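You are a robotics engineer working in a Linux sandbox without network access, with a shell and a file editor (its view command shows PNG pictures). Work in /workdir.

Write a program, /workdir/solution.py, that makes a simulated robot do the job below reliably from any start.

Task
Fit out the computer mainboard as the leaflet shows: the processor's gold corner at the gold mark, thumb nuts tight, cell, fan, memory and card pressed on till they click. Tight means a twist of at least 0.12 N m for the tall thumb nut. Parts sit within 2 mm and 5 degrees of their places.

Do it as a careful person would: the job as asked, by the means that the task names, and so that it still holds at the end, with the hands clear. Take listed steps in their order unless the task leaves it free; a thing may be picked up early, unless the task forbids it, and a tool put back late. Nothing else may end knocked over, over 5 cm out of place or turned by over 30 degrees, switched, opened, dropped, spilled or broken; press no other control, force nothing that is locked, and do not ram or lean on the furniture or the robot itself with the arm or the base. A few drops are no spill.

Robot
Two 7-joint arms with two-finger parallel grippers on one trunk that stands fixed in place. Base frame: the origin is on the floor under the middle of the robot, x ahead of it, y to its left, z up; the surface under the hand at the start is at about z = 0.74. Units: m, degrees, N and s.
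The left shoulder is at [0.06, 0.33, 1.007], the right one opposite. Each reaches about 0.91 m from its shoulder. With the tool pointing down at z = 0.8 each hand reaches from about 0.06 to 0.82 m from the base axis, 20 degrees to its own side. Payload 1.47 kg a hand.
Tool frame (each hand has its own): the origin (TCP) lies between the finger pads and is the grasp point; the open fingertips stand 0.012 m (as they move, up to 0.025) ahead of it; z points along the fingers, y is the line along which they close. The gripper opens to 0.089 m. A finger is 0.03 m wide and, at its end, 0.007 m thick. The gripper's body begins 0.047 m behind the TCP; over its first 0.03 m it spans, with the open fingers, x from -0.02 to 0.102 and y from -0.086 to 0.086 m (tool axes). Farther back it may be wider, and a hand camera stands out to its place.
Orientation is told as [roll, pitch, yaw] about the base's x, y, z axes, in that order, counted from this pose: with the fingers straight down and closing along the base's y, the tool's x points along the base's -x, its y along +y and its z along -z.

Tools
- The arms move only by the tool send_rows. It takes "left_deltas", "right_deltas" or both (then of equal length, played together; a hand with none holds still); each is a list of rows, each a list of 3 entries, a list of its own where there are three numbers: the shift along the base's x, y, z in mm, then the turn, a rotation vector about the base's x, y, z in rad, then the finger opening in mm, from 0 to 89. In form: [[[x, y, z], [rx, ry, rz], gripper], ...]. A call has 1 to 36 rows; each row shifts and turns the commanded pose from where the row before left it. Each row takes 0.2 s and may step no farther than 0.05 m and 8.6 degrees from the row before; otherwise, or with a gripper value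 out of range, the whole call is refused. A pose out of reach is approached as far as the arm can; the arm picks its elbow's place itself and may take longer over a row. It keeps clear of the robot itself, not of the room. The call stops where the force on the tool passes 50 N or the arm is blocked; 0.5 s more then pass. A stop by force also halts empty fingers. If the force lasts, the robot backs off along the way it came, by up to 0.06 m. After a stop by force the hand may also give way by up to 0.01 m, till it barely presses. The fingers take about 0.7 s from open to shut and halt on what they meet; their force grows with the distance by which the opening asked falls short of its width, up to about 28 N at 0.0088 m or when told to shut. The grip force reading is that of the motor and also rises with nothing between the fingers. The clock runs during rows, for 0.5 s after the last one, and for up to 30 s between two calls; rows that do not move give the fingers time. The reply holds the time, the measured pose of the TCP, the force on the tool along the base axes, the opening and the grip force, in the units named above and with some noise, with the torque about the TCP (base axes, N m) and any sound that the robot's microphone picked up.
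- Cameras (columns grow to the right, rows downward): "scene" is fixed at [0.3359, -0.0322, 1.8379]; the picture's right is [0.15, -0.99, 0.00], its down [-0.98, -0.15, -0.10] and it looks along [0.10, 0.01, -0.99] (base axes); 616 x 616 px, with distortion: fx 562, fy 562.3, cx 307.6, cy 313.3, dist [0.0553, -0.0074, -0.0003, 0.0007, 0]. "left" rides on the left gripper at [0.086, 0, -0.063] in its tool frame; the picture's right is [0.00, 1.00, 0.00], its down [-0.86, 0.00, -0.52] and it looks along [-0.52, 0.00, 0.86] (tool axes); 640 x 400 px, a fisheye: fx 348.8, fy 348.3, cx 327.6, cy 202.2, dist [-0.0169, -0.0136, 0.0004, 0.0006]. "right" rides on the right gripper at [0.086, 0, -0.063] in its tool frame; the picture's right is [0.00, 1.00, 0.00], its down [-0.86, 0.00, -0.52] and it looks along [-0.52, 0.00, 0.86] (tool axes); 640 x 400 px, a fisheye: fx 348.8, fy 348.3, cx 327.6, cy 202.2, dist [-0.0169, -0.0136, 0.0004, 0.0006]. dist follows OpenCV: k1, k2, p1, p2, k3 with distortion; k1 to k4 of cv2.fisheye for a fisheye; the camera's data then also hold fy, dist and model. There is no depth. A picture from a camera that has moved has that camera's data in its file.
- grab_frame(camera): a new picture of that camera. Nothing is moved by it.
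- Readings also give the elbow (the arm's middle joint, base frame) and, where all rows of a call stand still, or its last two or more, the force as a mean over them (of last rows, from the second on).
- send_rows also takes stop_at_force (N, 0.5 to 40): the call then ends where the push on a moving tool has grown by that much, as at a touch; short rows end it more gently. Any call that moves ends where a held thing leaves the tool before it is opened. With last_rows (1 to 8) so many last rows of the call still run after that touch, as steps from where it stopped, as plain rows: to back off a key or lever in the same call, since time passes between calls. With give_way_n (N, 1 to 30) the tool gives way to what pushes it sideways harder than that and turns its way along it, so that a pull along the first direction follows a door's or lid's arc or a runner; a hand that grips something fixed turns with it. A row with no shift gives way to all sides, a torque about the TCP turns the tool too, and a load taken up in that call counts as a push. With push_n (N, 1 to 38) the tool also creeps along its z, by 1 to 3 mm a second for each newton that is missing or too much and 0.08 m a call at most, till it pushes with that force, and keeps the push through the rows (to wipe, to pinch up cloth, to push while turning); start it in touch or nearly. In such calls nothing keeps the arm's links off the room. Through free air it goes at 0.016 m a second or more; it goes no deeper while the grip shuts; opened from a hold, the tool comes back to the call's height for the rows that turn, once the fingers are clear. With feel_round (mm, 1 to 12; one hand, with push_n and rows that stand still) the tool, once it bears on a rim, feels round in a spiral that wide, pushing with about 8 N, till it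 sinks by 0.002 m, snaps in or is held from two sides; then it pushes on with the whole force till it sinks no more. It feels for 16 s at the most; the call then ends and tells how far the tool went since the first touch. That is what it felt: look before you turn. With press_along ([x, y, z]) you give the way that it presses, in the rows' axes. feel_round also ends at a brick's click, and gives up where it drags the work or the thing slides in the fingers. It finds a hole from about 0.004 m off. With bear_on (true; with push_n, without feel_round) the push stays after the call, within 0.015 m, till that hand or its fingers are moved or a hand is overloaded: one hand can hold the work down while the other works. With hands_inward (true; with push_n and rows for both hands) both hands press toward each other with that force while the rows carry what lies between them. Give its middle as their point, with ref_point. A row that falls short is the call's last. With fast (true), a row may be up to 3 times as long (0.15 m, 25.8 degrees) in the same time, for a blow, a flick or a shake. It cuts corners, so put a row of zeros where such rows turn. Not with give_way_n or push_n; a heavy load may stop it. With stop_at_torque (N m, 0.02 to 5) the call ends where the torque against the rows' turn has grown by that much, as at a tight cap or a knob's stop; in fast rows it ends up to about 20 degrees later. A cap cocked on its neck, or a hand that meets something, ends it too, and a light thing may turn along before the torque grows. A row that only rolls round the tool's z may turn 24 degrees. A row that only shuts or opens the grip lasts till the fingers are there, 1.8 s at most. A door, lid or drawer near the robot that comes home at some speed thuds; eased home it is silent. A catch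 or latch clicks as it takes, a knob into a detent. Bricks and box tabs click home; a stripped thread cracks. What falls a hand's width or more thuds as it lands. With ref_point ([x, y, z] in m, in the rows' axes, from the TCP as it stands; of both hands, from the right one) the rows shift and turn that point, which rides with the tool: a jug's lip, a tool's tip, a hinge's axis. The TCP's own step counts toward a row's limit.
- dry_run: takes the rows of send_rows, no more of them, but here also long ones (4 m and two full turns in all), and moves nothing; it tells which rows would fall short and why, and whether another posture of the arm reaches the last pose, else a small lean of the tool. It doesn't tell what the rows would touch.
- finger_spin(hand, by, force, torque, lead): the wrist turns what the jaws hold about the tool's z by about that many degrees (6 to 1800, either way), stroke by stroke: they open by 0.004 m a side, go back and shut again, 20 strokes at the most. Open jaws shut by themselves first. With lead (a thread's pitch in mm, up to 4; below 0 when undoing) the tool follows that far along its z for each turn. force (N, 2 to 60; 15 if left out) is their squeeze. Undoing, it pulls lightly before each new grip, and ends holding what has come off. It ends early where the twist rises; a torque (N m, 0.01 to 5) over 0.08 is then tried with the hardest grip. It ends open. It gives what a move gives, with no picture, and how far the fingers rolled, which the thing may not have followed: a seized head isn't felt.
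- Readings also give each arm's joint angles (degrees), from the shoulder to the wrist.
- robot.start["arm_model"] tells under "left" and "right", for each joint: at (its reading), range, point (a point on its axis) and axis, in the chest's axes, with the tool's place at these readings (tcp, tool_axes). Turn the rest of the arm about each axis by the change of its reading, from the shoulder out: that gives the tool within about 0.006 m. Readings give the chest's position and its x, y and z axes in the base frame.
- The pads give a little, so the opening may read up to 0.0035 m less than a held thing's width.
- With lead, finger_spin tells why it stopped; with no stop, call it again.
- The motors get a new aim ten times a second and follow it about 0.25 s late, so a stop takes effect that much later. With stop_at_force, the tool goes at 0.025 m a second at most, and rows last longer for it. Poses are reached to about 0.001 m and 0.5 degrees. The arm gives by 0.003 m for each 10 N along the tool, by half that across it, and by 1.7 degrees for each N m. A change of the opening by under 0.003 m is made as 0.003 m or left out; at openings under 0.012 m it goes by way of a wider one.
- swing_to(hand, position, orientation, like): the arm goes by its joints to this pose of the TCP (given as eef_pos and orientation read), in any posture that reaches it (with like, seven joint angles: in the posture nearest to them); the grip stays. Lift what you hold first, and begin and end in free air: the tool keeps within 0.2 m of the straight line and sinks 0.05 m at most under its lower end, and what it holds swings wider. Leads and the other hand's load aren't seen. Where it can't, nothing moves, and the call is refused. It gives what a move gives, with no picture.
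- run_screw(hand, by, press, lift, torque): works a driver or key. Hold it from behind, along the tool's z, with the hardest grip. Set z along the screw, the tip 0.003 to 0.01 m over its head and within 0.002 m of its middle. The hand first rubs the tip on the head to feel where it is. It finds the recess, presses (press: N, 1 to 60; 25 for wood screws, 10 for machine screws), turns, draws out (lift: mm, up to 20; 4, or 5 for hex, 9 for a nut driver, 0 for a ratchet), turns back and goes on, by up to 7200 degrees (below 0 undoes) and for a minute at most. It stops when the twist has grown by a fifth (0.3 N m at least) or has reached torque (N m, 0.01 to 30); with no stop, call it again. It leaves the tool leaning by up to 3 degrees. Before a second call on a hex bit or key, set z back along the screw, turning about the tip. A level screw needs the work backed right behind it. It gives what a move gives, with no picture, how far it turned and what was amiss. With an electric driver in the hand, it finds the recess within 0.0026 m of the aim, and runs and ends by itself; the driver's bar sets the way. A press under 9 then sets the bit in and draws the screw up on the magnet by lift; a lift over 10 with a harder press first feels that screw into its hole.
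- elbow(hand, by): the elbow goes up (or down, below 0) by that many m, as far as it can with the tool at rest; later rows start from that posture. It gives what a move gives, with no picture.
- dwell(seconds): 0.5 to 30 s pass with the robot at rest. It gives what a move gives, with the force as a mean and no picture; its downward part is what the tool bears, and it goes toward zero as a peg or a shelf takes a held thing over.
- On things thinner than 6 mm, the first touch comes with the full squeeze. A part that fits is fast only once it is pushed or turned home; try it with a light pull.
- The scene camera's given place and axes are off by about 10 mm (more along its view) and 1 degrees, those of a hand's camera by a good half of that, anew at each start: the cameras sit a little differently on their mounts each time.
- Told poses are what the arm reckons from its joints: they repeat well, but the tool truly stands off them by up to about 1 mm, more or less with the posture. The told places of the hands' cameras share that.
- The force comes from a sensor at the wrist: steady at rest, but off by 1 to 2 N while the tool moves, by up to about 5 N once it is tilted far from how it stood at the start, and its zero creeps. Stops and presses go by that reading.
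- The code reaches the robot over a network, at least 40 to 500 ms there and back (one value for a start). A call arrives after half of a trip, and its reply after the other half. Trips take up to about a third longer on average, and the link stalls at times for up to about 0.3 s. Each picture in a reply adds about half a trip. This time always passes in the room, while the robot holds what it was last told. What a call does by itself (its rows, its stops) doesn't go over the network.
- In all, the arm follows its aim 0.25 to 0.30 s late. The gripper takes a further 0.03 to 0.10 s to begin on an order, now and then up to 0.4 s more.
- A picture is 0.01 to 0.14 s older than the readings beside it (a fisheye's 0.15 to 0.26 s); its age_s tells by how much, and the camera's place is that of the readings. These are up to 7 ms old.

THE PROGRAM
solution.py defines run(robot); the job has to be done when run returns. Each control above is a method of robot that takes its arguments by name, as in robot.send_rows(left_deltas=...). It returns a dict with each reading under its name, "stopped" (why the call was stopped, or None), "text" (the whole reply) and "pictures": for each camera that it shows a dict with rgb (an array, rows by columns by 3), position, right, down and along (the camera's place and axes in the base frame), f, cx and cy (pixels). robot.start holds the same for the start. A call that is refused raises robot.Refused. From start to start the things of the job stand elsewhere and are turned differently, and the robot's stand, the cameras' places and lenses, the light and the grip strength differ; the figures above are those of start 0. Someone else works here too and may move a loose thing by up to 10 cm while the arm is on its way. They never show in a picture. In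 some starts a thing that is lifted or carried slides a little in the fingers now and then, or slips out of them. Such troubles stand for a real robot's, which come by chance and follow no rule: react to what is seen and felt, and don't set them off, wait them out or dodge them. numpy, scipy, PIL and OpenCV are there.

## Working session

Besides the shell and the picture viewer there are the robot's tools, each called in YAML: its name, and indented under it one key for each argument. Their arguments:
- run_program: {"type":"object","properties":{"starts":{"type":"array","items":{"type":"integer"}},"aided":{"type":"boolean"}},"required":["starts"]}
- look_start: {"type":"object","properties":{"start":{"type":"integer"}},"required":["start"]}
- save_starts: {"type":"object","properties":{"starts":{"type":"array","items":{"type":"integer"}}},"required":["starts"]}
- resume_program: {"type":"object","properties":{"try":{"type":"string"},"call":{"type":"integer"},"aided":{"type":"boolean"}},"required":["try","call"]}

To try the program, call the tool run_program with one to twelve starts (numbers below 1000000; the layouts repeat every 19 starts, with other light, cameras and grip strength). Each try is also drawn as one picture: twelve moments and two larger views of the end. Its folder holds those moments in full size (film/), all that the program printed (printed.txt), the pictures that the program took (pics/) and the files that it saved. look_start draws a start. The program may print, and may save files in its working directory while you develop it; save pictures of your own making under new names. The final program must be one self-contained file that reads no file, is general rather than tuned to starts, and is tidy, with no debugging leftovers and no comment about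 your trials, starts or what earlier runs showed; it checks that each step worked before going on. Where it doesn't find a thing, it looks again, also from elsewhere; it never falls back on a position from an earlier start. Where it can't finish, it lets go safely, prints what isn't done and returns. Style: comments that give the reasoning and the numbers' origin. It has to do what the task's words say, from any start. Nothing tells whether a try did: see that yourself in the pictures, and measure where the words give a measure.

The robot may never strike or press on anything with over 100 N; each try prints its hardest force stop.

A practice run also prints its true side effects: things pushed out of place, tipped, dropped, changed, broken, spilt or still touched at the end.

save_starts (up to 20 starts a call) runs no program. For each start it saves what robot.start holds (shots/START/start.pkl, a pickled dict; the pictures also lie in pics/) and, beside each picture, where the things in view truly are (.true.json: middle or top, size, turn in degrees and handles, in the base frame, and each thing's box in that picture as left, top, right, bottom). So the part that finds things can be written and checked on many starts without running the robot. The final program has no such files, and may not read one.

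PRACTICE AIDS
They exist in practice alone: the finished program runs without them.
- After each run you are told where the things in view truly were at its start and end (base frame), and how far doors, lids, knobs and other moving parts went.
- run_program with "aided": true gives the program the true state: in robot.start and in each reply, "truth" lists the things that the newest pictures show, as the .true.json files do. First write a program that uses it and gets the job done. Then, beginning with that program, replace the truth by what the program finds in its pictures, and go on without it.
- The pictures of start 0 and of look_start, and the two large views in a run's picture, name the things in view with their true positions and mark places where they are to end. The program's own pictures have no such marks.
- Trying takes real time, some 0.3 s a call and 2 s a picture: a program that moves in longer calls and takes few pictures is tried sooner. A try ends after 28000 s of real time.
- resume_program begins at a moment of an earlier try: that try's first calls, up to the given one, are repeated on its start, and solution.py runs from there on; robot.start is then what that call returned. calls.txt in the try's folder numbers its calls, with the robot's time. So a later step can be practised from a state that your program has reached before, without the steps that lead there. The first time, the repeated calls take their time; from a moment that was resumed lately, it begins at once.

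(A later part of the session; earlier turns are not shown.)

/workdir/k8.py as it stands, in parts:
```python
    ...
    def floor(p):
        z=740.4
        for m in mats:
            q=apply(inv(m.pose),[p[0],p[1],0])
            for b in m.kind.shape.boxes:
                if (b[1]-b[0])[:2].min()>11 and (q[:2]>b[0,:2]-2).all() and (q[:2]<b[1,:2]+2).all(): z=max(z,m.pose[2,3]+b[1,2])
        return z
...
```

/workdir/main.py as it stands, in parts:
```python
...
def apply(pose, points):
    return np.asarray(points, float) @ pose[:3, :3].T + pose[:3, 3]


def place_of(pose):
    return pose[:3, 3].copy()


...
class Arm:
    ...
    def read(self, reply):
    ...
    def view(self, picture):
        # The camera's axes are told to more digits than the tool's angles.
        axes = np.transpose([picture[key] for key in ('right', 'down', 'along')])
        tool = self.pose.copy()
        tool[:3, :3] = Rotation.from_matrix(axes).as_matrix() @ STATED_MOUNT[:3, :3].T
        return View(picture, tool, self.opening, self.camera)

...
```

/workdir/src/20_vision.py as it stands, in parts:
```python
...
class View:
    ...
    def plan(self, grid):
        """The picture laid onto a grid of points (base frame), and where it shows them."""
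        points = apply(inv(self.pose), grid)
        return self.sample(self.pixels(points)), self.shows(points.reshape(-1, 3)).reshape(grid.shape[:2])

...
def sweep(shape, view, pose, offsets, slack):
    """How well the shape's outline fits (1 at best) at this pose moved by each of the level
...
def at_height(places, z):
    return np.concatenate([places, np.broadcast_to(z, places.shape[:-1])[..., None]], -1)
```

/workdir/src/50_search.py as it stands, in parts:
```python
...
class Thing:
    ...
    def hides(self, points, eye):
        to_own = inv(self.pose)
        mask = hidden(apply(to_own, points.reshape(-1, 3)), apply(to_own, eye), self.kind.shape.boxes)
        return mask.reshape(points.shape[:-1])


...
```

```bash
cd /workdir; cat src/45_calibrate.py src/50_search.py; cat k8.py k9.py all.sh data.py
```

```text
# ---------------------------------------------------------------------------
# Finding the board, and calibrating the hand cameras on it
# ---------------------------------------------------------------------------

LOOKING_DOWN = 31.0  # the lean at which a hand camera looks straight down


def overhead(x, y, z, yaw=0.0):
    """The tool's pose that has the camera here, looking straight down."""
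    axes = hand(yaw, LOOKING_DOWN)
    return shift(*(np.array([x, y, z]) - place_of(axes @ STATED_MOUNT))) @ axes


def board_in(view):
    """The board's pose as this picture alone tells it, or None. It is the largest green thing."""
    grid = lattice(250, 950, -450, 550, 3)
    colours, shown = view.plan(at_height(grid, TABLE_Z + TRAY))
    green = shown & (colours @ GREEN > 0.06 * (colours.mean(-1) + 20))
    green = cv2.morphologyEx(green.astype(np.uint8), cv2.MORPH_CLOSE, np.ones((7, 7), np.uint8))
    count, labels, sizes, _ = cv2.connectedComponentsWithStats(green)
    if count < 2:
        return None
    middle, _, angle = cv2.minAreaRect(grid[labels == 1 + sizes[1:, 4].argmax()].astype(np.float32))
    fits = [refine(BOARD, [view], shift(*middle, TABLE_Z + TRAY) @ turn(z=angle + 90 * quarter), [8, 8, 15, 1, 1, 4],
                   (12, 8, 5, 3, 2)) for quarter in range(4)]
    pose, agreement = max(fits, key=lambda fit: fit[1])
    return pose if agreement > 0.45 else None


def board_near(view, pose, radius):
    """The board's pose in a picture whose camera may be off by this radius, or None."""
    offsets = lattice(-radius, radius, -radius, radius, 2).reshape(-1, 2)
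    best = offsets[np.argsort(-sweep(BOARD, view, pose, offsets, 2.5))[[0, 4, 12]]]
    fits = [refine(BOARD, [view], shift(*offset) @ pose, [4, 4, 8, 1, 1, 2], (10, 6, 4, 3, 2)) for offset in best]
    pose, agreement = max(fits, key=lambda fit: fit[1])
    return pose if agreement > 0.45 else None


def hand_and_eye(sightings, board):
    """The mount and the board's level pose that explain these pairs of a tool pose and the
    board's pose in the camera's frame."""
    corners = at_height(np.array(square(0, 0, 80), float), 0.0)

    def misses(x):
        mount, pose = STATED_MOUNT @ step(x[:6]), board @ step([*x[6:9], 0, 0, x[9]])
        return np.concatenate([(apply(tool @ mount @ seen, corners) - apply(pose, corners)).ravel()
                               for tool, seen in sightings] + [x[:3] / 8, x[3:6] / 0.8])

    x = least_squares(misses, np.zeros(10), loss='soft_l1').x
    return STATED_MOUNT @ step(x[:6]), board @ step([*x[6:9], 0, 0, x[9]])


def polish(camera, views, board, z_spread):
    """Fits the camera's mount and the board's pose to the edges in all these pictures."""
    mount = camera.mount

    def level(x):
        return board @ step([*x[6:9], 0, 0, x[9]])

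    sightings = [(view, BOARD, lambda x, tool=view.tool: inv(tool @ mount @ step(x[:6])) @ level(x)) for view in views]
    x, counts = adjust(sightings, [3, 3, 3, 0.5, 0.5, 0.5, 3, 3, z_spread, 1], (4, 3, 2))
    camera.mount = mount @ step(x[:6])
    return level(x), share(counts)


def levelled(pose):
    return shift(*place_of(pose)) @ turn(z=yaw_of(pose))
# ---------------------------------------------------------------------------
# Finding things
# ---------------------------------------------------------------------------


class Rest:
    """A way for a thing to lie. The pose counts from the support under the thing's middle, and
    it may be turned by any of the yaws. A thing that can be propped up tilts by about the wobble."""

    def __init__(self, pose=np.eye(4), yaws=(0, 360), wobble=0.3):
        self.pose, self.yaws, self.wobble = pose, yaws, wobble


ROUND = (0, 1)


class Kind:
    """What one sort of thing looks like. It is sought where its hue (weights and least value)
    or, without one, any edge shows within the window (mm). The slack (mm) sets how finely."""

    def __init__(self, name, shape, rests, slack, window, hue=None, density=0.1):
        self.name, self.shape, self.rests, self.slack = name, shape, rests, slack
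        self.window, self.hue, self.density = window, hue, density
        corners = np.concatenate(shape.boxes)
        self.middle = (corners.min(0) + corners.max(0)) / 2
        self.radius = max(norm(apply(rests[0].pose, shape.pieces[:, 0])[:, :2], axis=1))


class Thing:
    def __init__(self, kind, pose, rest=None):
        self.kind, self.pose, self.rest = kind, pose, rest or kind.rests[0]

    @property
    def middle(self):
        return apply(self.pose, self.kind.middle)

    @property
    def solids(self):
        return solids(self.pose, self.kind.shape.boxes)

    def overlaps(self, others):
        return bool(others) and gaps(self.solids, np.concatenate([other.solids for other in others]), 0).min() < -2.5

    def hides(self, points, eye):
        to_own = inv(self.pose)
        mask = hidden(apply(to_own, points.reshape(-1, 3)), apply(to_own, eye), self.kind.shape.boxes)
        return mask.reshape(points.shape[:-1])


NUT_LYING = shift(z=7.5) @ turn(y=83.6) @ shift(z=-22.5)  # on its tip and the rim of its knob
CARD_LYING = shift(0, 31, 1.5) @ turn(x=90)

MAINBOARD = Kind('mainboard', BOARD, [Rest(shift(z=TRAY))], 5, 60, (GREEN, 0.1))
LEAFLET = Kind('leaflet', leaflet_shape(), [Rest(LEAFLET_LEAN, (-15, 15))], 5, 30)
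PEG_MAT = Kind('peg mat', peg_mat_shape(), [Rest()], 8, 60, (-GOLD, -0.08), 0.4)
CLIP_MAT = Kind('clip mat', clip_mat_shape(), [Rest(yaws=(0, 180))], 8, 60, (-GOLD, -0.08), 0.4)
MATS = PEG_MAT, CLIP_MAT
PROCESSOR = Kind('processor', processor_shape(), [Rest()], 2.5, 45, (GREEN, 0.12))
CELL = Kind('cell', cell_shape(), [Rest(yaws=ROUND)], 1.5, 24, density=0.2)
SPACER = Kind('spacer', spacer_shape(), [Rest(yaws=ROUND)], 1.3, 12, density=0.3)
SINK = Kind('heat sink', sink_shape(), [Rest(yaws=(0, 180))], 3, 50, density=0.45)
NUT = Kind('thumb nut', nut_shape(), [Rest(NUT_LYING, wobble=6), Rest(yaws=ROUND, wobble=2)], 2.3, 18, density=0.3)
FAN = Kind('fan', fan_shape(), [Rest(yaws=(0, 90))], 3, 25, (BLUE, 0.25))
STICK = Kind('memory stick', stick_shape(), [Rest(wobble=3)], 3, 25, (RED, 0.5))
CARD = Kind('card', card_shape(), [Rest(CARD_LYING, wobble=5)], 3.5, 35, (BLUE, 0.25))


def promising(kind, view, centre, radius, z, known):
    """The places round the centre where this picture may show the middle of such a thing."""
    pitch = 1.5 * kind.slack
    grid = lattice(-radius, radius, -radius, radius, pitch) + centre
    colours, shown = view.plan(at_height(grid, z))
    level = colours.mean(-1) + 20
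    if kind.hue is None:
        cue = norm(cv2.morphologyEx(colours, cv2.MORPH_GRADIENT, np.ones((3, 3))), axis=-1) > 0.2 * level
    else:
        cue = colours @ kind.hue[0] > kind.hue[1] * level
    cue &= cv2.erode(np.uint8(shown), np.ones((3, 3))) > 0
    border = np.ones((int(8 / pitch) | 1,) * 2)
    for thing in known:
        # A known thing explains its own outline. Only on a mat may something else lie within.
        if norm(thing.middle[:2] - centre) < radius + 2 * thing.kind.radius:
            covered = np.uint8(thing.hides(at_height(grid, z - 9), place_of(view.pose)))
            cue &= cv2.morphologyEx(covered, cv2.MORPH_GRADIENT if thing.kind in MATS else cv2.MORPH_DILATE, border) == 0
            shown &= (covered == 0) | (thing.kind in MATS)
    window = int(kind.window / pitch) | 1
    dense = cv2.blur(np.float32(cue), (window, window)) > kind.density
    return grid[dense & shown & (norm(grid - centre, axis=-1) <= radius)]


def guesses(kind, view, places, floor):
    """Rough poses of such a thing at some of these places, each with its score."""
    tiles = np.floor(places / np.clip(1.8 * kind.radius, 15, 100))
    for tile in np.unique(tiles, axis=0):
        here = places[(tiles == tile).all(1)]
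        middle = here.mean(0)
        support = shift(*middle, floor(middle))
        for rest in kind.rests:
            for yaw in np.arange(*rest.yaws, np.degrees(1.7 * kind.slack / kind.radius)):
                pose = support @ turn(z=yaw) @ rest.pose
                scores = sweep(kind.shape, view, pose, here - middle, kind.slack)
                yield scores.max(), Thing(kind, shift(*(here[scores.argmax()] - middle)) @ pose, rest)


def fitted_to(views, guess, floor):
    """The thing whose edges fit these pictures best, near the guess, and its share of edges."""
    kind, rest = guess.kind, guess.rest
    pose = guess.pose @ inv(rest.pose)
    foot = place_of(pose)
    eyes = sorted((v for v in views if v.shows(apply(inv(v.pose), foot), fingers=False)),
                  key=lambda view: norm(place_of(view.pose) - foot))[:3]
    if not eyes:
        return 0.0, guess
    # The guess slides along the line of sight onto the support that is really under it.
    sight = foot - place_of(eyes[0].pose)
    pose = shift(*sight * (floor(foot) - foot[2]) / sight[2]) @ pose
    lift = 0.6 + 0.4 * rest.wobble
    pose, agreement = refine(kind.shape, eyes, pose @ rest.pose, [8, 8, lift, rest.wobble, rest.wobble, 10],
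                             (int(4 + 2 * kind.slack), 5, 3, 2))
    return agreement, Thing(kind, pose, rest)


def search(kind, views, floor, known, count=1, centre=None, radius=240):
    """Up to so many things of this kind, the best first, each with its share of edges. They are
    sought round the centre, or else under each camera, and not behind the known things."""
    rough = []
    for view in views:
        around = view.pose[:2, 3] if centre is None else centre[:2]
        rough += guesses(kind, view, promising(kind, view, around, radius, floor(around) + 5, known), floor)
    rough = [guess for _, guess in sorted(rough, key=lambda scored: -scored[0])[:100 + 150 * count]]
    found, tried, fits = [], [], []
    taken = [thing for thing in known if thing.kind not in MATS or kind in MATS]
    for _ in range(count):
        for guess in itertools.islice((guess for guess in rough if not any(alike(guess, other) for other in tried)
                                       and not guess.overlaps(taken)), 10):
            tried.append(guess)
            fits.append(fitted_to(views, guess, floor))
        fits = [(agreement, thing) for agreement, thing in fits if not thing.overlaps(taken)]
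        if fits:
            found.append(max(fits, key=lambda fit: fit[0]))
            taken.append(found[-1][1])
    return sorted(found, key=lambda fit: -fit[0])


def alike(a, b):
    return a.rest is b.rest and norm(a.middle - b.middle) < 3 * a.kind.slack and apart(a.pose, b.pose)[1] < 20
from data import *
NAMES={'processor':PROCESSOR,'coin cell':CELL,'nylon spacer':SPACER,'finned heat sink':SINK,'tall thumb nut':NUT,'square fan':FAN,'memory stick':STICK,'network card':CARD}
QUICK=os.environ.get('Q')
def balance(V,B):
    for n in('left','right'):
        W=[v for v in V if v.hand==n and v.tag in('cal','overview')]; rim=apply(B,at_height(np.array([p for t in np.arange(-90,91,6.) for p in((t,102),(t,-102),(102,t),(-102,t))]),-9.0))
        c=np.median(np.vstack([v.colours(rim) for v in W]),0); W[0].camera.balance=np.float32(c.mean()/c*[.98,.99,1.03])
def go(s,until=None):
    V,B,st=data(s); balance(V,B); S=[v for v in V if v.tag=='survey' and (s!=9 or 1)]; K=truths(V[:18])
    things=[Thing(MAINBOARD,B)]; mats=[]
    def floor(p):
        z=740.4
        for m in mats:
            q=apply(inv(m.pose),[p[0],p[1],0])
            for b in m.kind.shape.boxes:
                if (b[1]-b[0])[:2].min()>11 and (q[:2]>b[0,:2]-2).all() and (q[:2]<b[1,:2]+2).all(): z=max(z,m.pose[2,3]+b[1,2])
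        return z
    out=[]; T=time.time()
    for kind,n in ((LEAFLET,1),(PEG_MAT,1),(CLIP_MAT,1),(STICK,2),(CARD,1),(FAN,1),(SINK,1),(PROCESSOR,1),(NUT,4),(CELL,1),(SPACER,4)):
        if until and any(k.endswith(until) and NAMES[k] is kind for k in NAMES): return V,S,things,mats,floor,K
        if kind is NUT and not QUICK: pickle.dump([(t.kind.name,t.pose) for t in things+mats],open('/tmp/known%d.pkl'%s,'wb'))
        if QUICK and kind not in (NUT,CELL,SPACER):
            if kind is LEAFLET:
                KS={k.name:k for k in vars(main).values() if isinstance(k,Kind)}; A=[Thing(KS[n],p) for n,p in pickle.load(open('/tmp/known%d.pkl'%s,'rb'))]
                things[:]=[t for t in A if t.kind not in MATS]; mats[:]=[t for t in A if t.kind in MATS]
            continue
        t0=time.time(); F=search(kind,S,floor,things+mats,n+1,*((place_of(B)+[190,0,0],200) if kind is LEAFLET else ())); name=[k for k in NAMES if NAMES[k] is kind]
        txt=''
        for i,(a,t) in enumerate(F):
            if name:
                e=min(norm(np.multiply(u['centre'],1000)[:2]-t.middle[:2]) for u in K[name[0]]); txt+=' %s%.2f/%.0f'%('| ' if i==n else '',a,e)
            else: txt+=' %s%.2f'%('| ' if i==n else '',a)+(' %s %.0f'%(t.pose[:2,3].round(),yaw_of(t.pose)) if i<n else '')
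        out.append('%s%s (%.0fs)'%(kind.name[:5],txt,time.time()-t0))
        (mats if 'mat' in kind.name else things).extend(t for a,t in F[:n])
    print(s,'; '.join(out),flush=True)
    return V,S,things,mats
if __name__=='__main__':
    for s in map(int,sys.argv[1:]): go(s)
from k8 import *
ims=[]
for s in map(int,sys.argv[2:]):
    V,S,things,mats,floor,K=go(s,sys.argv[1]); name=[n for n in NAMES if n.endswith(sys.argv[1])][0]; kind=NAMES[name]
    def near(t): return min((v for v in S if v.shows(apply(inv(v.pose),t.middle[None]))[0]),key=lambda v:norm(place_of(v.pose)-t.middle),default=S[0])
    F=search(kind,S,floor,things,5)
    ims+=[draw(near(t),[(kind.shape,t.pose)],crop=14,size=190,label='%.2f'%a) for a,t in F]+[np.zeros((1,1,3))]*(5-len(F))
    row=[]
    for u in K[name][:4]:
        a,t=search(kind,S,floor,[],1,np.multiply(u['centre'],1000),7)[0]; v=near(t)
        row.append(draw(v,[(kind.shape,t.pose)],crop=14,size=190,label='T %.2f sw %.2f e%.0f'%(a,sweep(kind.shape,v,t.pose,np.zeros((1,2)),kind.slack)[0],norm(t.middle-np.multiply(u['centre'],1000)))))
    ims+=row+[np.zeros((1,1,3))]*(4-len(row))
save('v/a.png',tile(ims,9))
export OMP_NUM_THREADS=1 OPENBLAS_NUM_THREADS=1; python k8.py 0 1 4 6 8 10 12 14 16 18 > /tmp/o1 & sleep 1;  python k8.py 2 3 5 7 9 11 13 15 17 >/tmp/o2; wait; sort -n /tmp/o1 /tmp/o2 | sed 's/ ([0-9]s)//g; s/ 0\./ \./g; s/\[[^]]*\] [-0-9]* //g'
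from exp import *
def rundir(s): return '/workdir/runs/%03d_start%d'%(19 if s in (1,2,3,5,6,7,8,9) else 20,s)
def data(s):
    d=rundir(s); V=[pickle.load(open(f,'rb')) for f in sorted(glob.glob(d+'/view*.pkl'))]
    cams={}
    for n in('left','right'):
        c=Camera(); c.mount,B=pickle.load(open(d+'/cal_%s.pkl'%n,'rb')); cams[n]=c
        if n=='left': BL=B
    for v in V: v.camera=cams[v.hand]
    return V,BL,pickle.load(open(d+'/start.pkl','rb'))
def truths(V,st=None):
    known={}
    for tr in ([st.get('truth')] if st else [])+[v.truth for v in V]:
        for t in tr or []:
            L=known.setdefault(t['name'],[])
            if not any(norm(np.subtract(t['centre'],u['centre']))<.01 for u in L): L.append(t)
    return known
def mosaic(V,z=742,res=1.0,x0=280,x1=960,y0=-560,y1=620):
    g=lattice(x0,x1,y0,y1,res)[::-1,::-1]; out=np.zeros(g.shape[:2]+(3,)); best=np.full(g.shape[:2],1e9)
    for v in V:
        c,sh=v.plan(at_height(g,float(z))); d=norm(g-v.pose[:2,3],axis=-1); m=sh&(d<best); out[m]=c[m]; best[m]=d[m]
    return out
```

```bash
cd /workdir; cat dev.py exp.py rec.py solution.py lg; cat k10.py | head -40
```

```text
import glob,pickle,sys,copy,time
src=''.join(open(f).read() for f in sorted(glob.glob('/workdir/src/*.py')))
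open('/workdir/main.py','w').write(src)
sys.path.insert(0,'/workdir')
from main import *
import main
from PIL import Image
np.set_printoptions(precision=2,suppress=True,linewidth=170)
def save(path,im): Image.fromarray(np.ascontiguousarray(np.clip(im,0,255).astype(np.uint8))).save(path)
def tile(ims,cols):
    h=max(i.shape[0] for i in ims); w=max(i.shape[1] for i in ims)
    W=np.zeros((h*((len(ims)+cols-1)//cols),w*cols,3),np.uint8)
    for j,i in enumerate(ims):
        if i.ndim==2: i=np.dstack([i]*3)
        W[(j//cols)*h:(j//cols)*h+i.shape[0],(j%cols)*w:(j%cols)*w+i.shape[1]]=np.clip(i,0,255)
    return W
def draw(view,items,scale=2,crop=None,size=None,label=''):
    """items: (shape,pose) in base frame; green=match, red=miss"""
    pts=[];res=[]
    for shape,pose in items:
        pieces,px,nr=view.outline(shape,inv(view.pose)@pose)
        if not len(pieces): continue
        off,st=view.edges_near(pieces,px,nr,2); ok=np.clip(st/CLEAR_EDGE-0.5,0,1)*np.clip(2-1.4*np.abs(off),0,1)>0.5
        res.append((px,nr,ok)); pts.append(px)
    x0,y0,x1,y1=0,0,640,400
    if crop is not None and pts:
        P=np.vstack(pts); c=(P.min(0)+P.max(0))/2; h=max((P.max(0)-P.min(0)).max()/2+crop,20)
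        x0,y0,x1,y1=int(c[0]-h),int(c[1]-h),int(c[0]-h)+int(2*h),int(c[1]-h)+int(2*h)
    if size: scale=size/(x1-x0)
    M=np.array([[scale,0,-x0*scale],[0,scale,-y0*scale]],float)
    im=cv2.warpAffine(view.raw,M,(int((x1-x0)*scale),int((y1-y0)*scale)),flags=cv2.INTER_CUBIC)
    for px,nr,ok in res:
        for p,n,o in zip(px,nr,ok):
            q=(p-[x0,y0])*scale; t=n[::-1]*[1,-1]*1.5
            cv2.line(im,tuple(np.int32((q-t)*16)),tuple(np.int32((q+t)*16)),(0,255,0) if o else (255,0,255),1,cv2.LINE_AA,4)
    cv2.putText(im,label,(3,14),0,0.45,(255,255,0))
    return im
from scipy.optimize import least_squares
def fitdims(make,p0,vp,reaches=(4,3,2,2),sig=2.0,fixed=()):
    """make(p)->Shape with constant piece count; vp: list of (view, pose)"""
    p=np.array(p0,float); p0=p.copy(); n0=len(make(p).pieces)
    for reach in reaches:
        S=make(p); base=S.pieces[:,0].copy(); J=[]
        for i in range(len(p)):
            for e in (0.01,-0.01):
                q=p.copy(); q[i]+=e; T=make(q)
                if len(T.pieces)==len(base): break
            J.append((T.pieces[:,0]-base)/e)
        J=np.array(J); key={tuple(pc.ravel()):i for i,pc in enumerate(S.pieces)}
        F=[]
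        for v,pose in vp:
            rel=inv(v.pose)@pose; pc,px,nr=v.outline(S,rel)
            if not len(pc): continue
            off,st=v.edges_near(pc,px,nr,reach); ok=st>CLEAR_EDGE; idx=np.array([key[tuple(a.ravel())] for a in pc])[ok]
            F.append((v,rel,idx,(px+off[:,None]*nr)[ok],nr[ok]))
        def f(d):
            P=base+np.einsum('i,inj->nj',d,J)
            return np.concatenate([np.sum((v.pixels(apply(rel,P[idx]))-e)*nr,1) for v,rel,idx,e,nr in F]+[(p+d-p0)/np.where(np.isin(np.arange(len(p)),fixed),0.001,sig)*0.3])
        r=least_squares(f,np.zeros(len(p)),loss='cauchy',f_scale=0.4); p=p+r.x
    return p,np.median(np.abs(r.fun)),len(r.fun)
def ortho(view,pose,x0,x1,y0,y1,res=0.25,grid=10,label=''):
    """plane z=0 of pose; x right, y up"""
    u,w=np.meshgrid(np.arange(x0,x1,res),np.arange(y1,y0,-res))
    P=apply(inv(view.pose)@pose,np.stack([u,w,0*u],-1)); px=view.pixels(P).astype(np.float32)
    im=cv2.remap(view.raw,px[...,0],px[...,1],cv2.INTER_CUBIC)
    if grid:
        for x in np.arange(np.ceil(x0/grid)*grid,x1,grid):
            for y in np.arange(np.ceil(y0/grid)*grid,y1,grid):
                c=(int(round((x-x0)/res)),int(round((y1-y)/res))); cv2.drawMarker(im,c,(255,0,255) if x and y else (0,255,255),cv2.MARKER_CROSS,4)
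    cv2.putText(im,label,(3,14),0,0.45,(255,255,0))
    return im
def zsweep(views,pose,x,y,r,z0,z1,dz=0.2):
    best=[]
    for z in np.arange(z0,z1,dz):
        ps=[ortho(v,pose@shift(z=z),x-r,x+r,y-r,y+r,0.3,0).astype(float) for v in views]
        ps=[p-p.mean((0,1)) for p in ps]; ps=np.array([p.ravel()/norm(p) for p in ps]); n=len(ps)
        best.append((round(((ps@ps.T).sum()-n)/(n*n-n),2),round(z,1)))
    m=max(b[0] for b in best)
    return m,round(np.mean([b[1] for b in best if b[0]==m]),1)
from dev import *
from rec import *
import os
class X: pass
def begin(robot,cal=None):
    r=Rec(robot); L,R=Arm(r,'left'),Arm(r,'right')
    views=[]
    for a in (L,R):
        if cal: a.camera.mount=pickle.load(open(cal,'rb'))[a.name][0]
        def look(tag='',a=a):
            v=Arm.look(a); v.tag=tag; v.hand=a.name; v.truth=r.truth; pickle.dump(v,open('view%03d.pkl'%len(views),'wb')); views.append(v); return v
        a.look=look
    return r,L,R,views
def load(run):
    d=glob.glob('/workdir/runs/%03d_*'%run)[0]
    return [pickle.load(open(f,'rb')) for f in sorted(glob.glob(d+'/view*.pkl'))]
def bearing(a,p):
    d=np.array(p[:2])-a.chain.shoulder[:2]; return np.degrees(np.arctan2(d[1],d[0]))
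def at(p,yaw,lean=0): return shift(*p)@hand(yaw,lean)
def orbit(a,p,yaws,h=60,tag='',lean=0):
    b=bearing(a,p)
    for i,y in enumerate(yaws):
        T=at([p[0],p[1],p[2]+h],b+y,lean)
        if i==0: a.swing(T); a.move(T)
        else: a.move(T)
        a.look(tag)
SH={'processor':processor_shape(),'coin cell':cell_shape(),'nylon spacer':spacer_shape(),'finned heat sink':sink_shape(),'square fan':fan_shape(),'tall thumb nut':nut_shape(),'memory stick':stick_shape(),'network card':card_shape()}
def ps(p): return '%s yaw %.1f tilt %.1f'%(place_of(p).round(1),yaw_of(p),tilt_of(p))
def travel(a,T,z=900):
    "up, swing, down"
    if a.pose[2,3]<z-15: a.move(shift(z=z-a.pose[2,3])@a.pose)
    a.swing(shift(z=max(0,z-T[2,3]))@T); a.move(T)
def fit(a,shape,pose,spread,tag='',reaches=(14,8,5,3,2)):
    v=a.look(tag); p,s=refine(shape,[v],pose,spread,reaches); log('  fit',tag,ps(p),'share %.2f'%s,'moved',(place_of(p)-place_of(pose)).round(1)); return p,v
def board(a,B,tag='board'): return fit(a,BOARD,B,[5,5,.3,0.02,0.02,3],tag)
def truth(r,name):
    for t in r.truth or []:
        if t['name']==name: log('  truth',{k:t[k] for k in t if k not in('size','box')})
def grasp(p,yaw,width,lean=0,depth=0):
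    "fingertips reach depth beyond p"
    return shift(*p)@hand(yaw,lean)@shift(z=depth-tip_z(width))
def inhand(a,shape,H,v,spread=(1.5,.2,.5,.5,2,.5)):
    x,c=adjust([(v,shape,lambda x:inv(v.camera.mount)@shift(*place_of(H))@step(x)@shift(*-place_of(H))@H)],spread,(6,4,3,2))
    log('  in hand',x.round(2),c); return shift(*place_of(H))@step(x)@shift(*-place_of(H))@H
def find_nut(v,c):
    best=max((refine(SH['tall thumb nut'],[v],shift(*c)@turn(z=d)@turn(y=83.6)@shift(z=-22.5),[4,4,1,3,3,15],(14,8,5,3,2))[::-1] for d in range(0,360,20)),key=lambda a:a[0])
    log('  nut',ps(best[1]),'share %.2f'%best[0]); return best[1]
def nut_dir(N): return np.degrees(np.arctan2(N[1,2],N[0,2]))
import pickle,numpy as np,time
def log(*a):
    with open('log.txt','a') as f: print(*a,file=f)
class Rec:
    """logs the calls of a development run"""
    def __init__(s,robot):
        s.r=robot; s.Refused=robot.Refused; s.start=dict(robot.start); s.n=0; s.pics=0; s.truth=robot.start.get('truth')
        if 'arm_model' not in s.start:
            st=pickle.load(open('/workdir/shots/0/start.pkl','rb')); s.start['arm_model']=st['arm_model']; log('no arm model')
    def __getattr__(s,k):
        f=getattr(s.r,k)
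        def call(**kw):
            s.n+=1; t=time.time()
            try: r=f(**kw)
            except s.Refused as e: log('#%d'%s.n,k,'REFUSED',e); raise
            if r.get('truth'): s.truth=r['truth']
            if k=='grab_frame': log('#%d'%s.n,'pic',kw['camera']); return r
            n=kw.get('hand') or ('left' if 'left_deltas' in kw else 'right'); rows=kw.get(n+'_deltas')
            arg={a:b for a,b in kw.items() if 'deltas' not in a and a not in('hand','position','orientation','like')}
            what='%d rows %s %.0fdeg g%.1f'%(len(rows),np.round(np.sum([x[0] for x in rows],0),1),np.degrees(np.linalg.norm(np.sum([x[1] for x in rows],0))),rows[-1][2]) if rows else ''
            extra=[l for l in r['text'].split('\n') if l and not l.startswith(('left_','right_','chest','clock','stops so','left joints','right joints'))]
            extra=[l.replace('the force on the tool changed by as much as was asked','FORCE').split('; the commanded pose')[0] for l in extra]
            if n+'_eef_pos' in r:
                log('#%d t=%.0f'%(s.n,r['clock']),n[0].upper(),k[:5],what,arg or '','->',np.round(np.array(r[n+'_eef_pos'])*1000,1).tolist(),r[n+'_orientation'],'F',r[n+'_ft_force'],'T',r[n+'_wrist_torque'],'o%.1f'%(r[n+'_opening']*1000),r[n+'_finger_force'],'q',np.round(r[n+'_joint angles']).astype(int).tolist(),extra or '','(%.1fs)'%(time.time()-t))
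            else: log('#%d'%s.n,k,extra)
            return r
        return call
import sys; sys.path.insert(0,'/workdir')
from exp import *
def run(robot):
    t0=time.time()
    r,L,R,V=begin(robot)
    log('wall',time.strftime('%H:%M:%S'))
    pickle.dump({k:v for k,v in robot.start.items()},open('start.pkl','wb'))
    park={'left':at([330,380,980],0),'right':at([330,-320,980],0)}
    known={}
    def note():
        for t in r.truth or []:
            L_=known.setdefault(t['name'],[])
            if not any(norm(np.subtract(t['centre'],u['centre']))<.01 for u in L_): L_.append(t)
    note()
    L.jaws=R.jaws=20
    for a,o in ((L,R),(R,L)):
        o.swing(park[o.name]); side=1 if a is L else -1
        a.swing(overhead(560,side*40+30,1080)); a.set_jaws(20); v=a.look('overview'); note()
        B=board_in(v); log('board',None if B is None else ps(B))
        S=[(v.tool,inv(v.pose)@B)]; used=[v]; a.camera.mount,B=hand_and_eye(S,levelled(B))
        p=apply(B,[0,0,95])-[25,0,0]; b=bearing(a,p)
        for i,y in enumerate((45,130,-45,-130)):
            T=at(p,b+y)
            if np.isnan(a.chain.solve(T)).any(): log('unreachable'); continue
            a.swing(T); a.send(a.still(1)); v=a.look('cal'); P=board_near(v,B,24); log('  near',None if P is None else (place_of(P)-place_of(B)).round(1))
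            if P is None: continue
            S.append((v.tool,inv(v.pose)@P)); used.append(v); a.camera.mount,B=hand_and_eye(S,B)
        B,s=polish(a.camera,used,B,3); log('cal',a.name,ps(B),s,place_of(inv(STATED_MOUNT)@a.camera.mount))
        for x,y in ([(740,100),(780,380),(600,380),(430,400),(400,100)] if a is L else [(760,-280),(580,-280),(410,-200)]):
            a.swing(overhead(x,y,1000)); a.send(a.still(1)); a.look('survey'); note()
        pickle.dump((a.camera.mount,B),open('cal_%s.pkl'%a.name,'wb'))
    log('survey done',time.time()-t0)
    R.swing(park['right'])
    for a in (L,R):
        for name in (['processor','coin cell','nylon spacer','tall thumb nut'] if a is L else ['finned heat sink','square fan','memory stick','network card']):
            for t in list(known.get(name,[]))[:4]:
                p=np.array(t['centre'])*1000; p[2]=t['foot_top_z'][1]*1000+62; p[0]=min(p[0],780)
                if p[1]<-380: p[1]=-380
                for lean in (10,25,40):
                    T=at(p,bearing(a,p),lean)@shift(x=-10)
                    if not np.isnan(a.chain.solve([T,shift(z=max(0,870-T[2,3]))@T])).any() and apply(T,[106,0,-47])[0]<790+(apply(T,[106,0,-47])[2]-740)*.55: break
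                else: log('skip',name); continue
                if a.pose[2,3]<850: a.move(shift(z=870-a.pose[2,3])@a.pose)
                a.swing(shift(z=max(0,870-T[2,3]))@T); a.move(T); a.look(name)
        a.move(shift(z=60)@a.pose); a.swing(park[a.name])
    log('done',time.time()-t0,time.strftime('%H:%M:%S'))
#!/bin/bash
# lg run [from] [to]
f=$(ls -d /workdir/runs/$(printf %03d $1)_*)/log.txt
grep -v '^#[0-9]* pic' $f | sed -e 's/send_ //; s/ rows / /; s/, /,/g; s/([0-9.]*s)$//; s/ t=[0-9]*//; s/stop_at_force/F/; s/ 0deg//' | sed -e "${NOQ:-s/ q \[[^]]*\]//}" | cut -c1-${W:-260} | sed -n "${2:-1},${3:-\$}p"
from k8 import *
import k8
def truthpose(u,kind):
    c=np.multiply(u['centre'],1000)
    return shift(*c)@turn(z=u['yaw'])@shift(*-kind.middle)
def cache(s):
    V,B,st=data(s); balance(V,B); S=[v for v in V if v.tag=='survey']
    V_,S,things,mats,floor,K=go(s,'stick')
    pickle.dump((things,mats),open('/tmp/known%d.pkl'%s,'wb')); print(s,[ps(t.pose) for t in things[1:]+mats],flush=True)
if __name__=='__main__':
    for s in map(int,sys.argv[1:]): cache(s)
```

```bash
cd /workdir; export OMP_NUM_THREADS=1; time python k9.py nut 1 5 8 10 14 17
```

```text
real	2m22.624s
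user	2m22.181s
sys	0m0.356s
```

View /workdir/v/a.png

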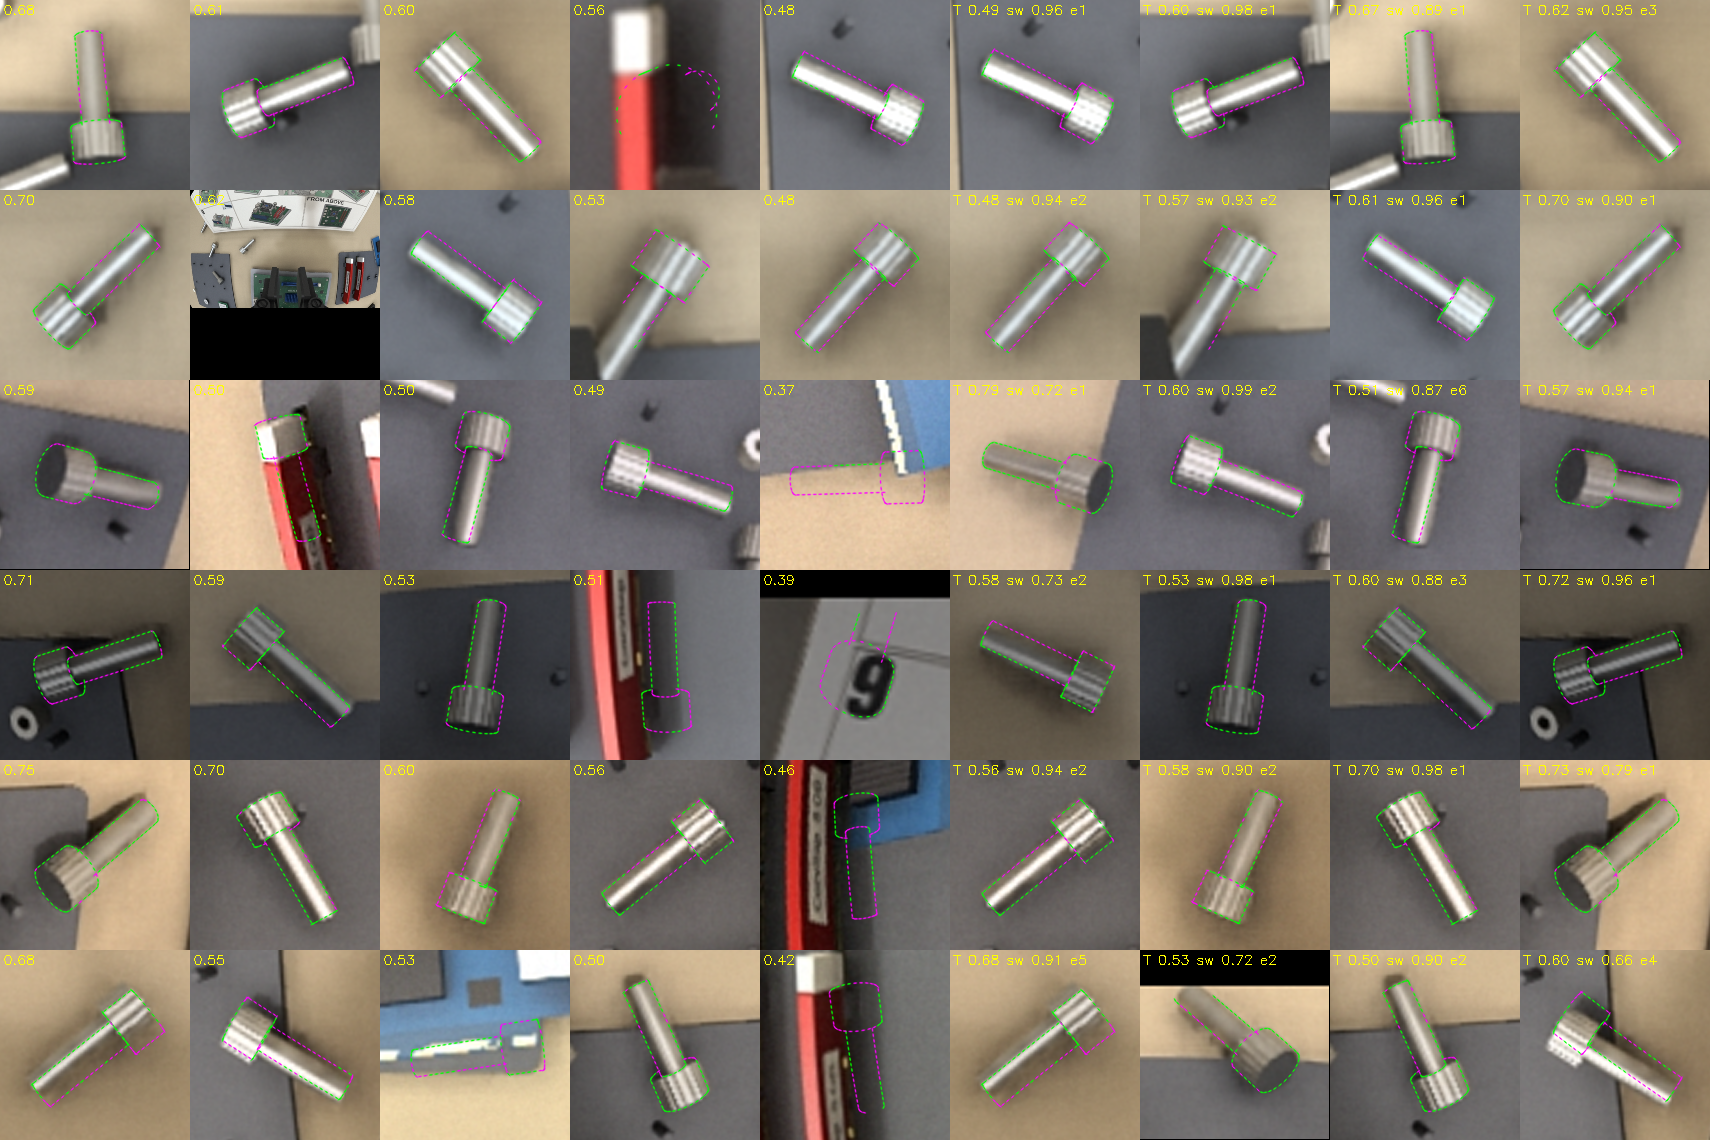

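```bash
cd /workdir; export OMP_NUM_THREADS=1; (python k9.py stick 4 5 8 10 14; cp v/a.png v/b.png)
```

```text
Traceback (most recent call last):
  File "/workdir/k9.py", line 10, in <module>
    a,t=search(kind,S,floor,[],1,np.multiply(u['centre'],1000),7)[0]; v=near(t)
        ~~~~~~~~~~~~~~~~~~~~~~~~~~~~~~~~~~~~~~~~~~~~~~~~~~~~~~~~~^^^
IndexError: list index out of range
```

View /workdir/v/b.png

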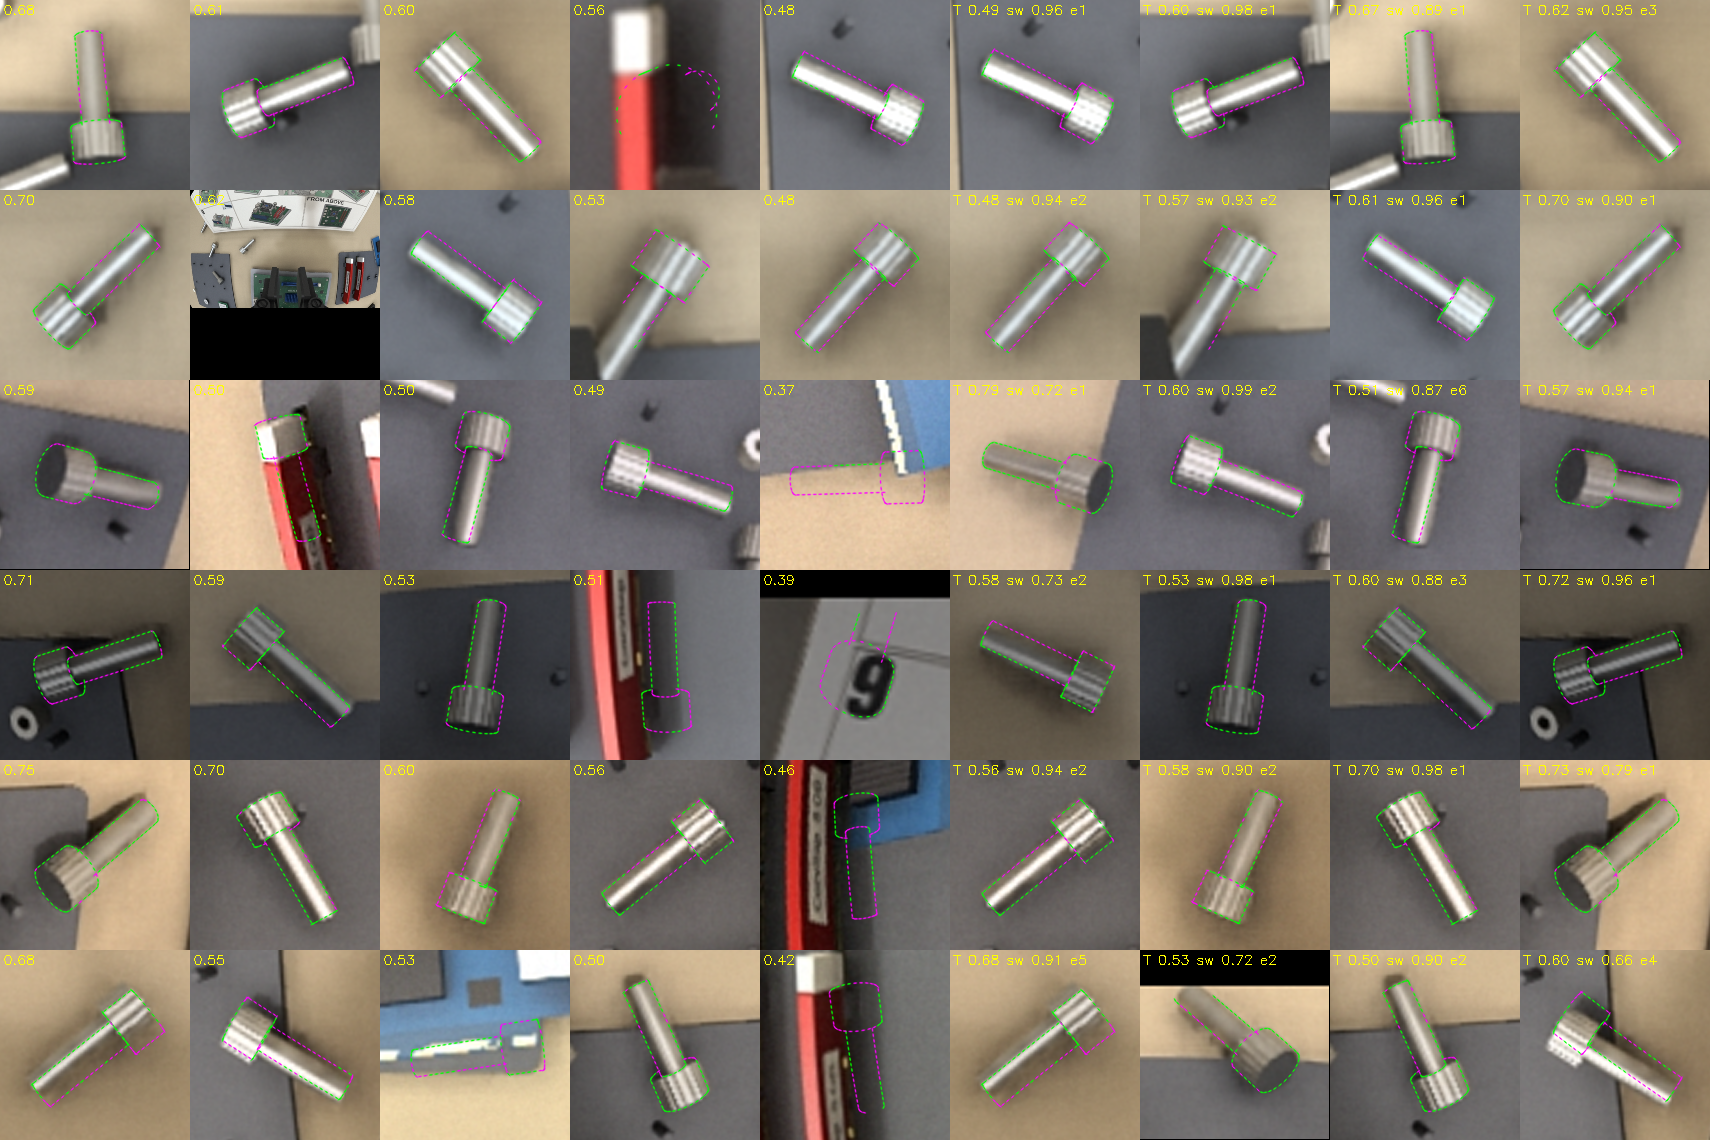

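```bash
cd /workdir; python - <<'E'
p='src/50_search.py'; s=open(p).read()
s=s.replace("""        self.radius = max(norm(apply(rests[0].pose, shape.pieces[:, 0])[:, :2], axis=1))
""","""        edges = apply(rests[0].pose, shape.pieces[:, 0])
        self.radius, self.height = max(norm(edges[:, :2], axis=1)), np.median(edges[:, 2])
""")
s=s.replace("""    colours, shown = view.plan(at_height(grid, z))
""","""    eye, points = place_of(view.pose), at_height(grid, z + kind.height)
    colours, shown = view.plan(points)
    underneath = eye + (points - eye) * (eye[2] - z + 4) / (eye[2] - z - kind.height)
""")
s=s.replace("thing.hides(at_height(grid, z - 9), place_of(view.pose))","thing.hides(underneath, eye)")
s=s.replace("floor(around) + 5, known","floor(around), known")
s=s.replace("""    return agreement, Thing(kind, pose, rest)
""","""    contrast = np.mean([sweep(kind.shape, view, pose, np.zeros((1, 2)), kind.slack)[0] for view in eyes[:2]])
    return (agreement + contrast) / 2, Thing(kind, pose, rest)
""")
open(p,'w').write(s)
E
time bash all.sh
```

```text
0 leafl .85 [799.  28.] 0; peg m .70 | .27; clip  .85 [ 687. -263.] 97; memor .67/0 .63/1 | .16/40; card .64/1 | .16/256; fan 1.00/2; heat  .72/1 | .26/448; proce .76/1 | .39/6; thumb .74/1 .60/575 .59/1 .57/426 | .56/561; cell .64/72 | .62/599; space .92/0 .88/0 .57/424 .51/268 | .48/283
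1 leafl .71 [801.  57.] -1; peg m .68 | .29; clip  .94 | .11; memor .66/1 .63/3 | .15/18; card .69/1 | .16/29; fan .88/1; heat  .57/0 | .30/469; proce .77/0 | .34/7; thumb .79/1 .76/0 .73/1 .62/287 | .57/321; cell 1.00/0 | .68/186; space .95/0 .94/0 .84/1 .67/1 | .58/414
2 leafl .79 [847.  -0.] 1; peg m .56 | .23; clip  .66 [ 737. -208.] 89; memor .66/1 .45/15 | .30/53; card .76/1 | .13/54; fan .73/1; heat  .66/1 | .25/335; proce .61/2; thumb .70/2 .70/2 .67/3 .66/348 | .61/453; cell .76/1 | .65/470; space .95/1 .83/1 .82/2 .75/2 | .63/395
3 leafl .75 [797.  19.] 0; peg m .57 | .22; clip  .69 [ 654. -261.] 100; memor .59/0 .53/3 | .12/58; card .58/0 | .21/40; fan .75/3; heat  .62/1 | .24/360; proce .62/1 | .46/1; thumb .77/2 .71/1 .66/1 .64/2 | .63/349; cell .85/0 | .72/250; space .86/1 .76/1 .62/1 .58/1 | .54/380
4 leafl .73 | .25; peg m .53 | .27; clip  .72 | .20; memor .71/1 .62/1 | .25/30; card .67/2 | .17/25; fan .99/0; heat  .68/1 | .23/507; proce .60/1 | .58/2; thumb .70/2 .66/5 .65/633 .59/471 | .56/2; cell .68/197 | .64/528; space .86/1 .81/1 .76/1 .58/0 | .55/166
5 leafl .78 [796. 114.] 0; peg m .59 | .31; clip  .70 | .17; memor .80/1 .78/0 | .32/20; card .64/1 | .12/45; fan .79/1; heat  .76/0 | .27/492; proce .81/1; thumb .78/0 .69/0 .68/0 .62/343 | .62/319; cell .99/1 | .62/475; space .96/1 .95/0 .90/1 .84/1 | .54/318
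6 leafl .78 [796. 115.] 1; peg m .50 | .29; clip  .71 | .19; memor .80/0 .67/1 | .32/20; card .57/1 | .23/41; fan .94/1; heat  .64/1 | .26/435; proce .71/1 | .13/26; thumb .79/1 .75/2 .74/1 .64/419 | .61/442; cell .89/2 | .66/539; space .87/2 .86/1 .85/1 .81/1 | .57/221
7 leafl .71 [840.  -5.] 2; peg m .59 | .27; clip  .78 | .15; memor .62/2 .49/2 | .22/47; card .75/1 | .14/29; fan .95/1; heat  .59/2 | .29/449; proce .54/1 | .30/6; thumb .72/2 .68/2 .68/2 .67/1 | .60/472; cell .78/0 | .62/475; space .73/2 .70/1 .67/3 .64/338 | .60/1
8 leafl .75 [789.  86.] 1; peg m .54 | .26; clip  .70 | .04; memor .71/3 .25/36 | .13/54; card .24/1 | .12/32; fan .75/0; heat  .65/2 | .29/464; proce .79/1; thumb .76/1 .66/381 .65/437 .58/400 | .57/443; cell .95/0 | .61/72; space .95/0 .95/0 .94/0 .77/0 | .52/389
9 leafl .77 | .14; peg m .51 | .28; clip  .68 | .38; memor .80/4 .60/13 | .49/3; card .55/6 | .19/56; fan .78/6; heat  .63/1 | .29/357; proce .70/1 | .22/8; thumb .79/1 .73/2 .67/412 .63/401 | .63/1; cell .88/1 | .68/544; space .85/1 .84/1 .79/0 .61/534 | .57/431
10 leafl .75 [845.  96.] -1; peg m .56 | .27; clip  .83 [ 733. -180.] 90; memor .86/1 .69/2 | .27/25; card .76/2 | .14/41; fan .92/1; heat  .68/0 | .26/442; proce .79/1; thumb .78/1 .75/1 .65/381 .62/342 | .58/258; cell .74/1 | .64/130; space .95/0 .94/1 .91/1 .86/0 | .57/370
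11 leafl .84 [796.  17.] -0; peg m .64 | .23; clip  .79 [ 637. -225.] 110; memor .75/1 .63/1 | .21/19; card .71/0 | .18/29; fan .79/0; heat  .76/1 | .25/331; proce .74/0 | .38/5; thumb .86/0 .77/1 .76/1 .65/2 | .60/354; cell .98/0 | .71/410; space .93/1 .93/0 .89/0 .67/1 | .56/384
12 leafl .74 [802.  14.] -1; peg m .59 | .23; clip  .74 [ 647. -234.] 93; memor .72/1 .67/2 | .15/61; card .74/1 | .19/342; fan .98/2; heat  .66/0 | .28/438; proce .75/1 | .09/30; thumb .72/1 .70/2 .68/2 .63/260 | .59/123; cell .97/0 | .65/179; space .97/0 .96/0 .86/1 .68/1 | .57/179
13 leafl .90 [795.  -6.] 2; peg m .65 | .32; clip  .76 [ 667. -248.] 81; memor .73/1 .57/4 | .21/32; card .71/2 | .14/268; fan .90/1; heat  .75/0 | .25/381; proce .70/0 | .16/12; thumb .75/1 .73/5 .64/543 .61/411 | .59/30; cell .63/228 | .60/574; space .96/1 .90/1 .63/270 .62/2 | .55/229
14 leafl .78 [796. 114.] 0; peg m .53 | .31; clip  .83 [ 662. -123.] 98; memor .80/1 .66/13 | .24/37; card .60/1; fan .70/1; heat  .74/0 | .24/408; proce .84/0 | .10/28; thumb .80/0 .72/1 .69/431 .62/370 | .59/1; cell .99/0 | .70/462; space .97/0 .95/1 .73/0 .72/1 | .53/371
15 leafl .69 [799. -55.] -1; peg m .70 | .28; clip  .69 [ 680. -354.] 85; memor .62/1 .43/13; card .70/1 | .10/385; fan .80/1; heat  .79/1 | .24/503; proce .72/1 | .09/28; thumb .79/440 .69/4 .67/2 .66/1 | .61/581; cell .95/0 | .70/95; space .90/1 .76/2 .74/1 .73/1 | .51/445
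16 leafl .72 [799.  25.] 1; peg m .64 | .28; clip  .83 | .14; memor .58/5 .57/2 | .16/50; card .57/3 | .11/283; fan .83/0; heat  .55/1 | .25/187; proce .63/2 | .08/26; thumb .71/3 .70/2 .68/5 .58/371 | .51/409; cell .59/477 | .57/1; space .80/2 .67/1 .64/1 .54/298 | .49/259
17 leafl .74 | .21; peg m .46 | .27; clip  .80 [ 672. -177.] 89; memor .77/1 .72/2 | .26/19; card .53/1 | .15/61; fan .76/1; heat  .63/1 | .27/363; proce .62/1 | .15/27; thumb .76/5 .72/3 .66/2 .62/331 | .61/366; cell .63/472 | .59/2; space .70/1 .69/1 .66/2 .58/364 | .58/1
18 leafl .83 | .16; peg m .63 | .29; clip  .92 [ 683. -180.] 90; memor .81/1 .76/0 | .26/23; card .74/1 | .16/61; fan 1.00/2; heat  .68/1 | .28/495; proce .77/0 | .10/30; thumb .90/0 .84/1 .76/2 .75/0 | .66/424; cell .93/0 | .62/525; space .98/0 .98/0 .96/0 .72/0 | .55/401
real	4m16.947s
user	8m12.779s
sys	0m2.953s
```

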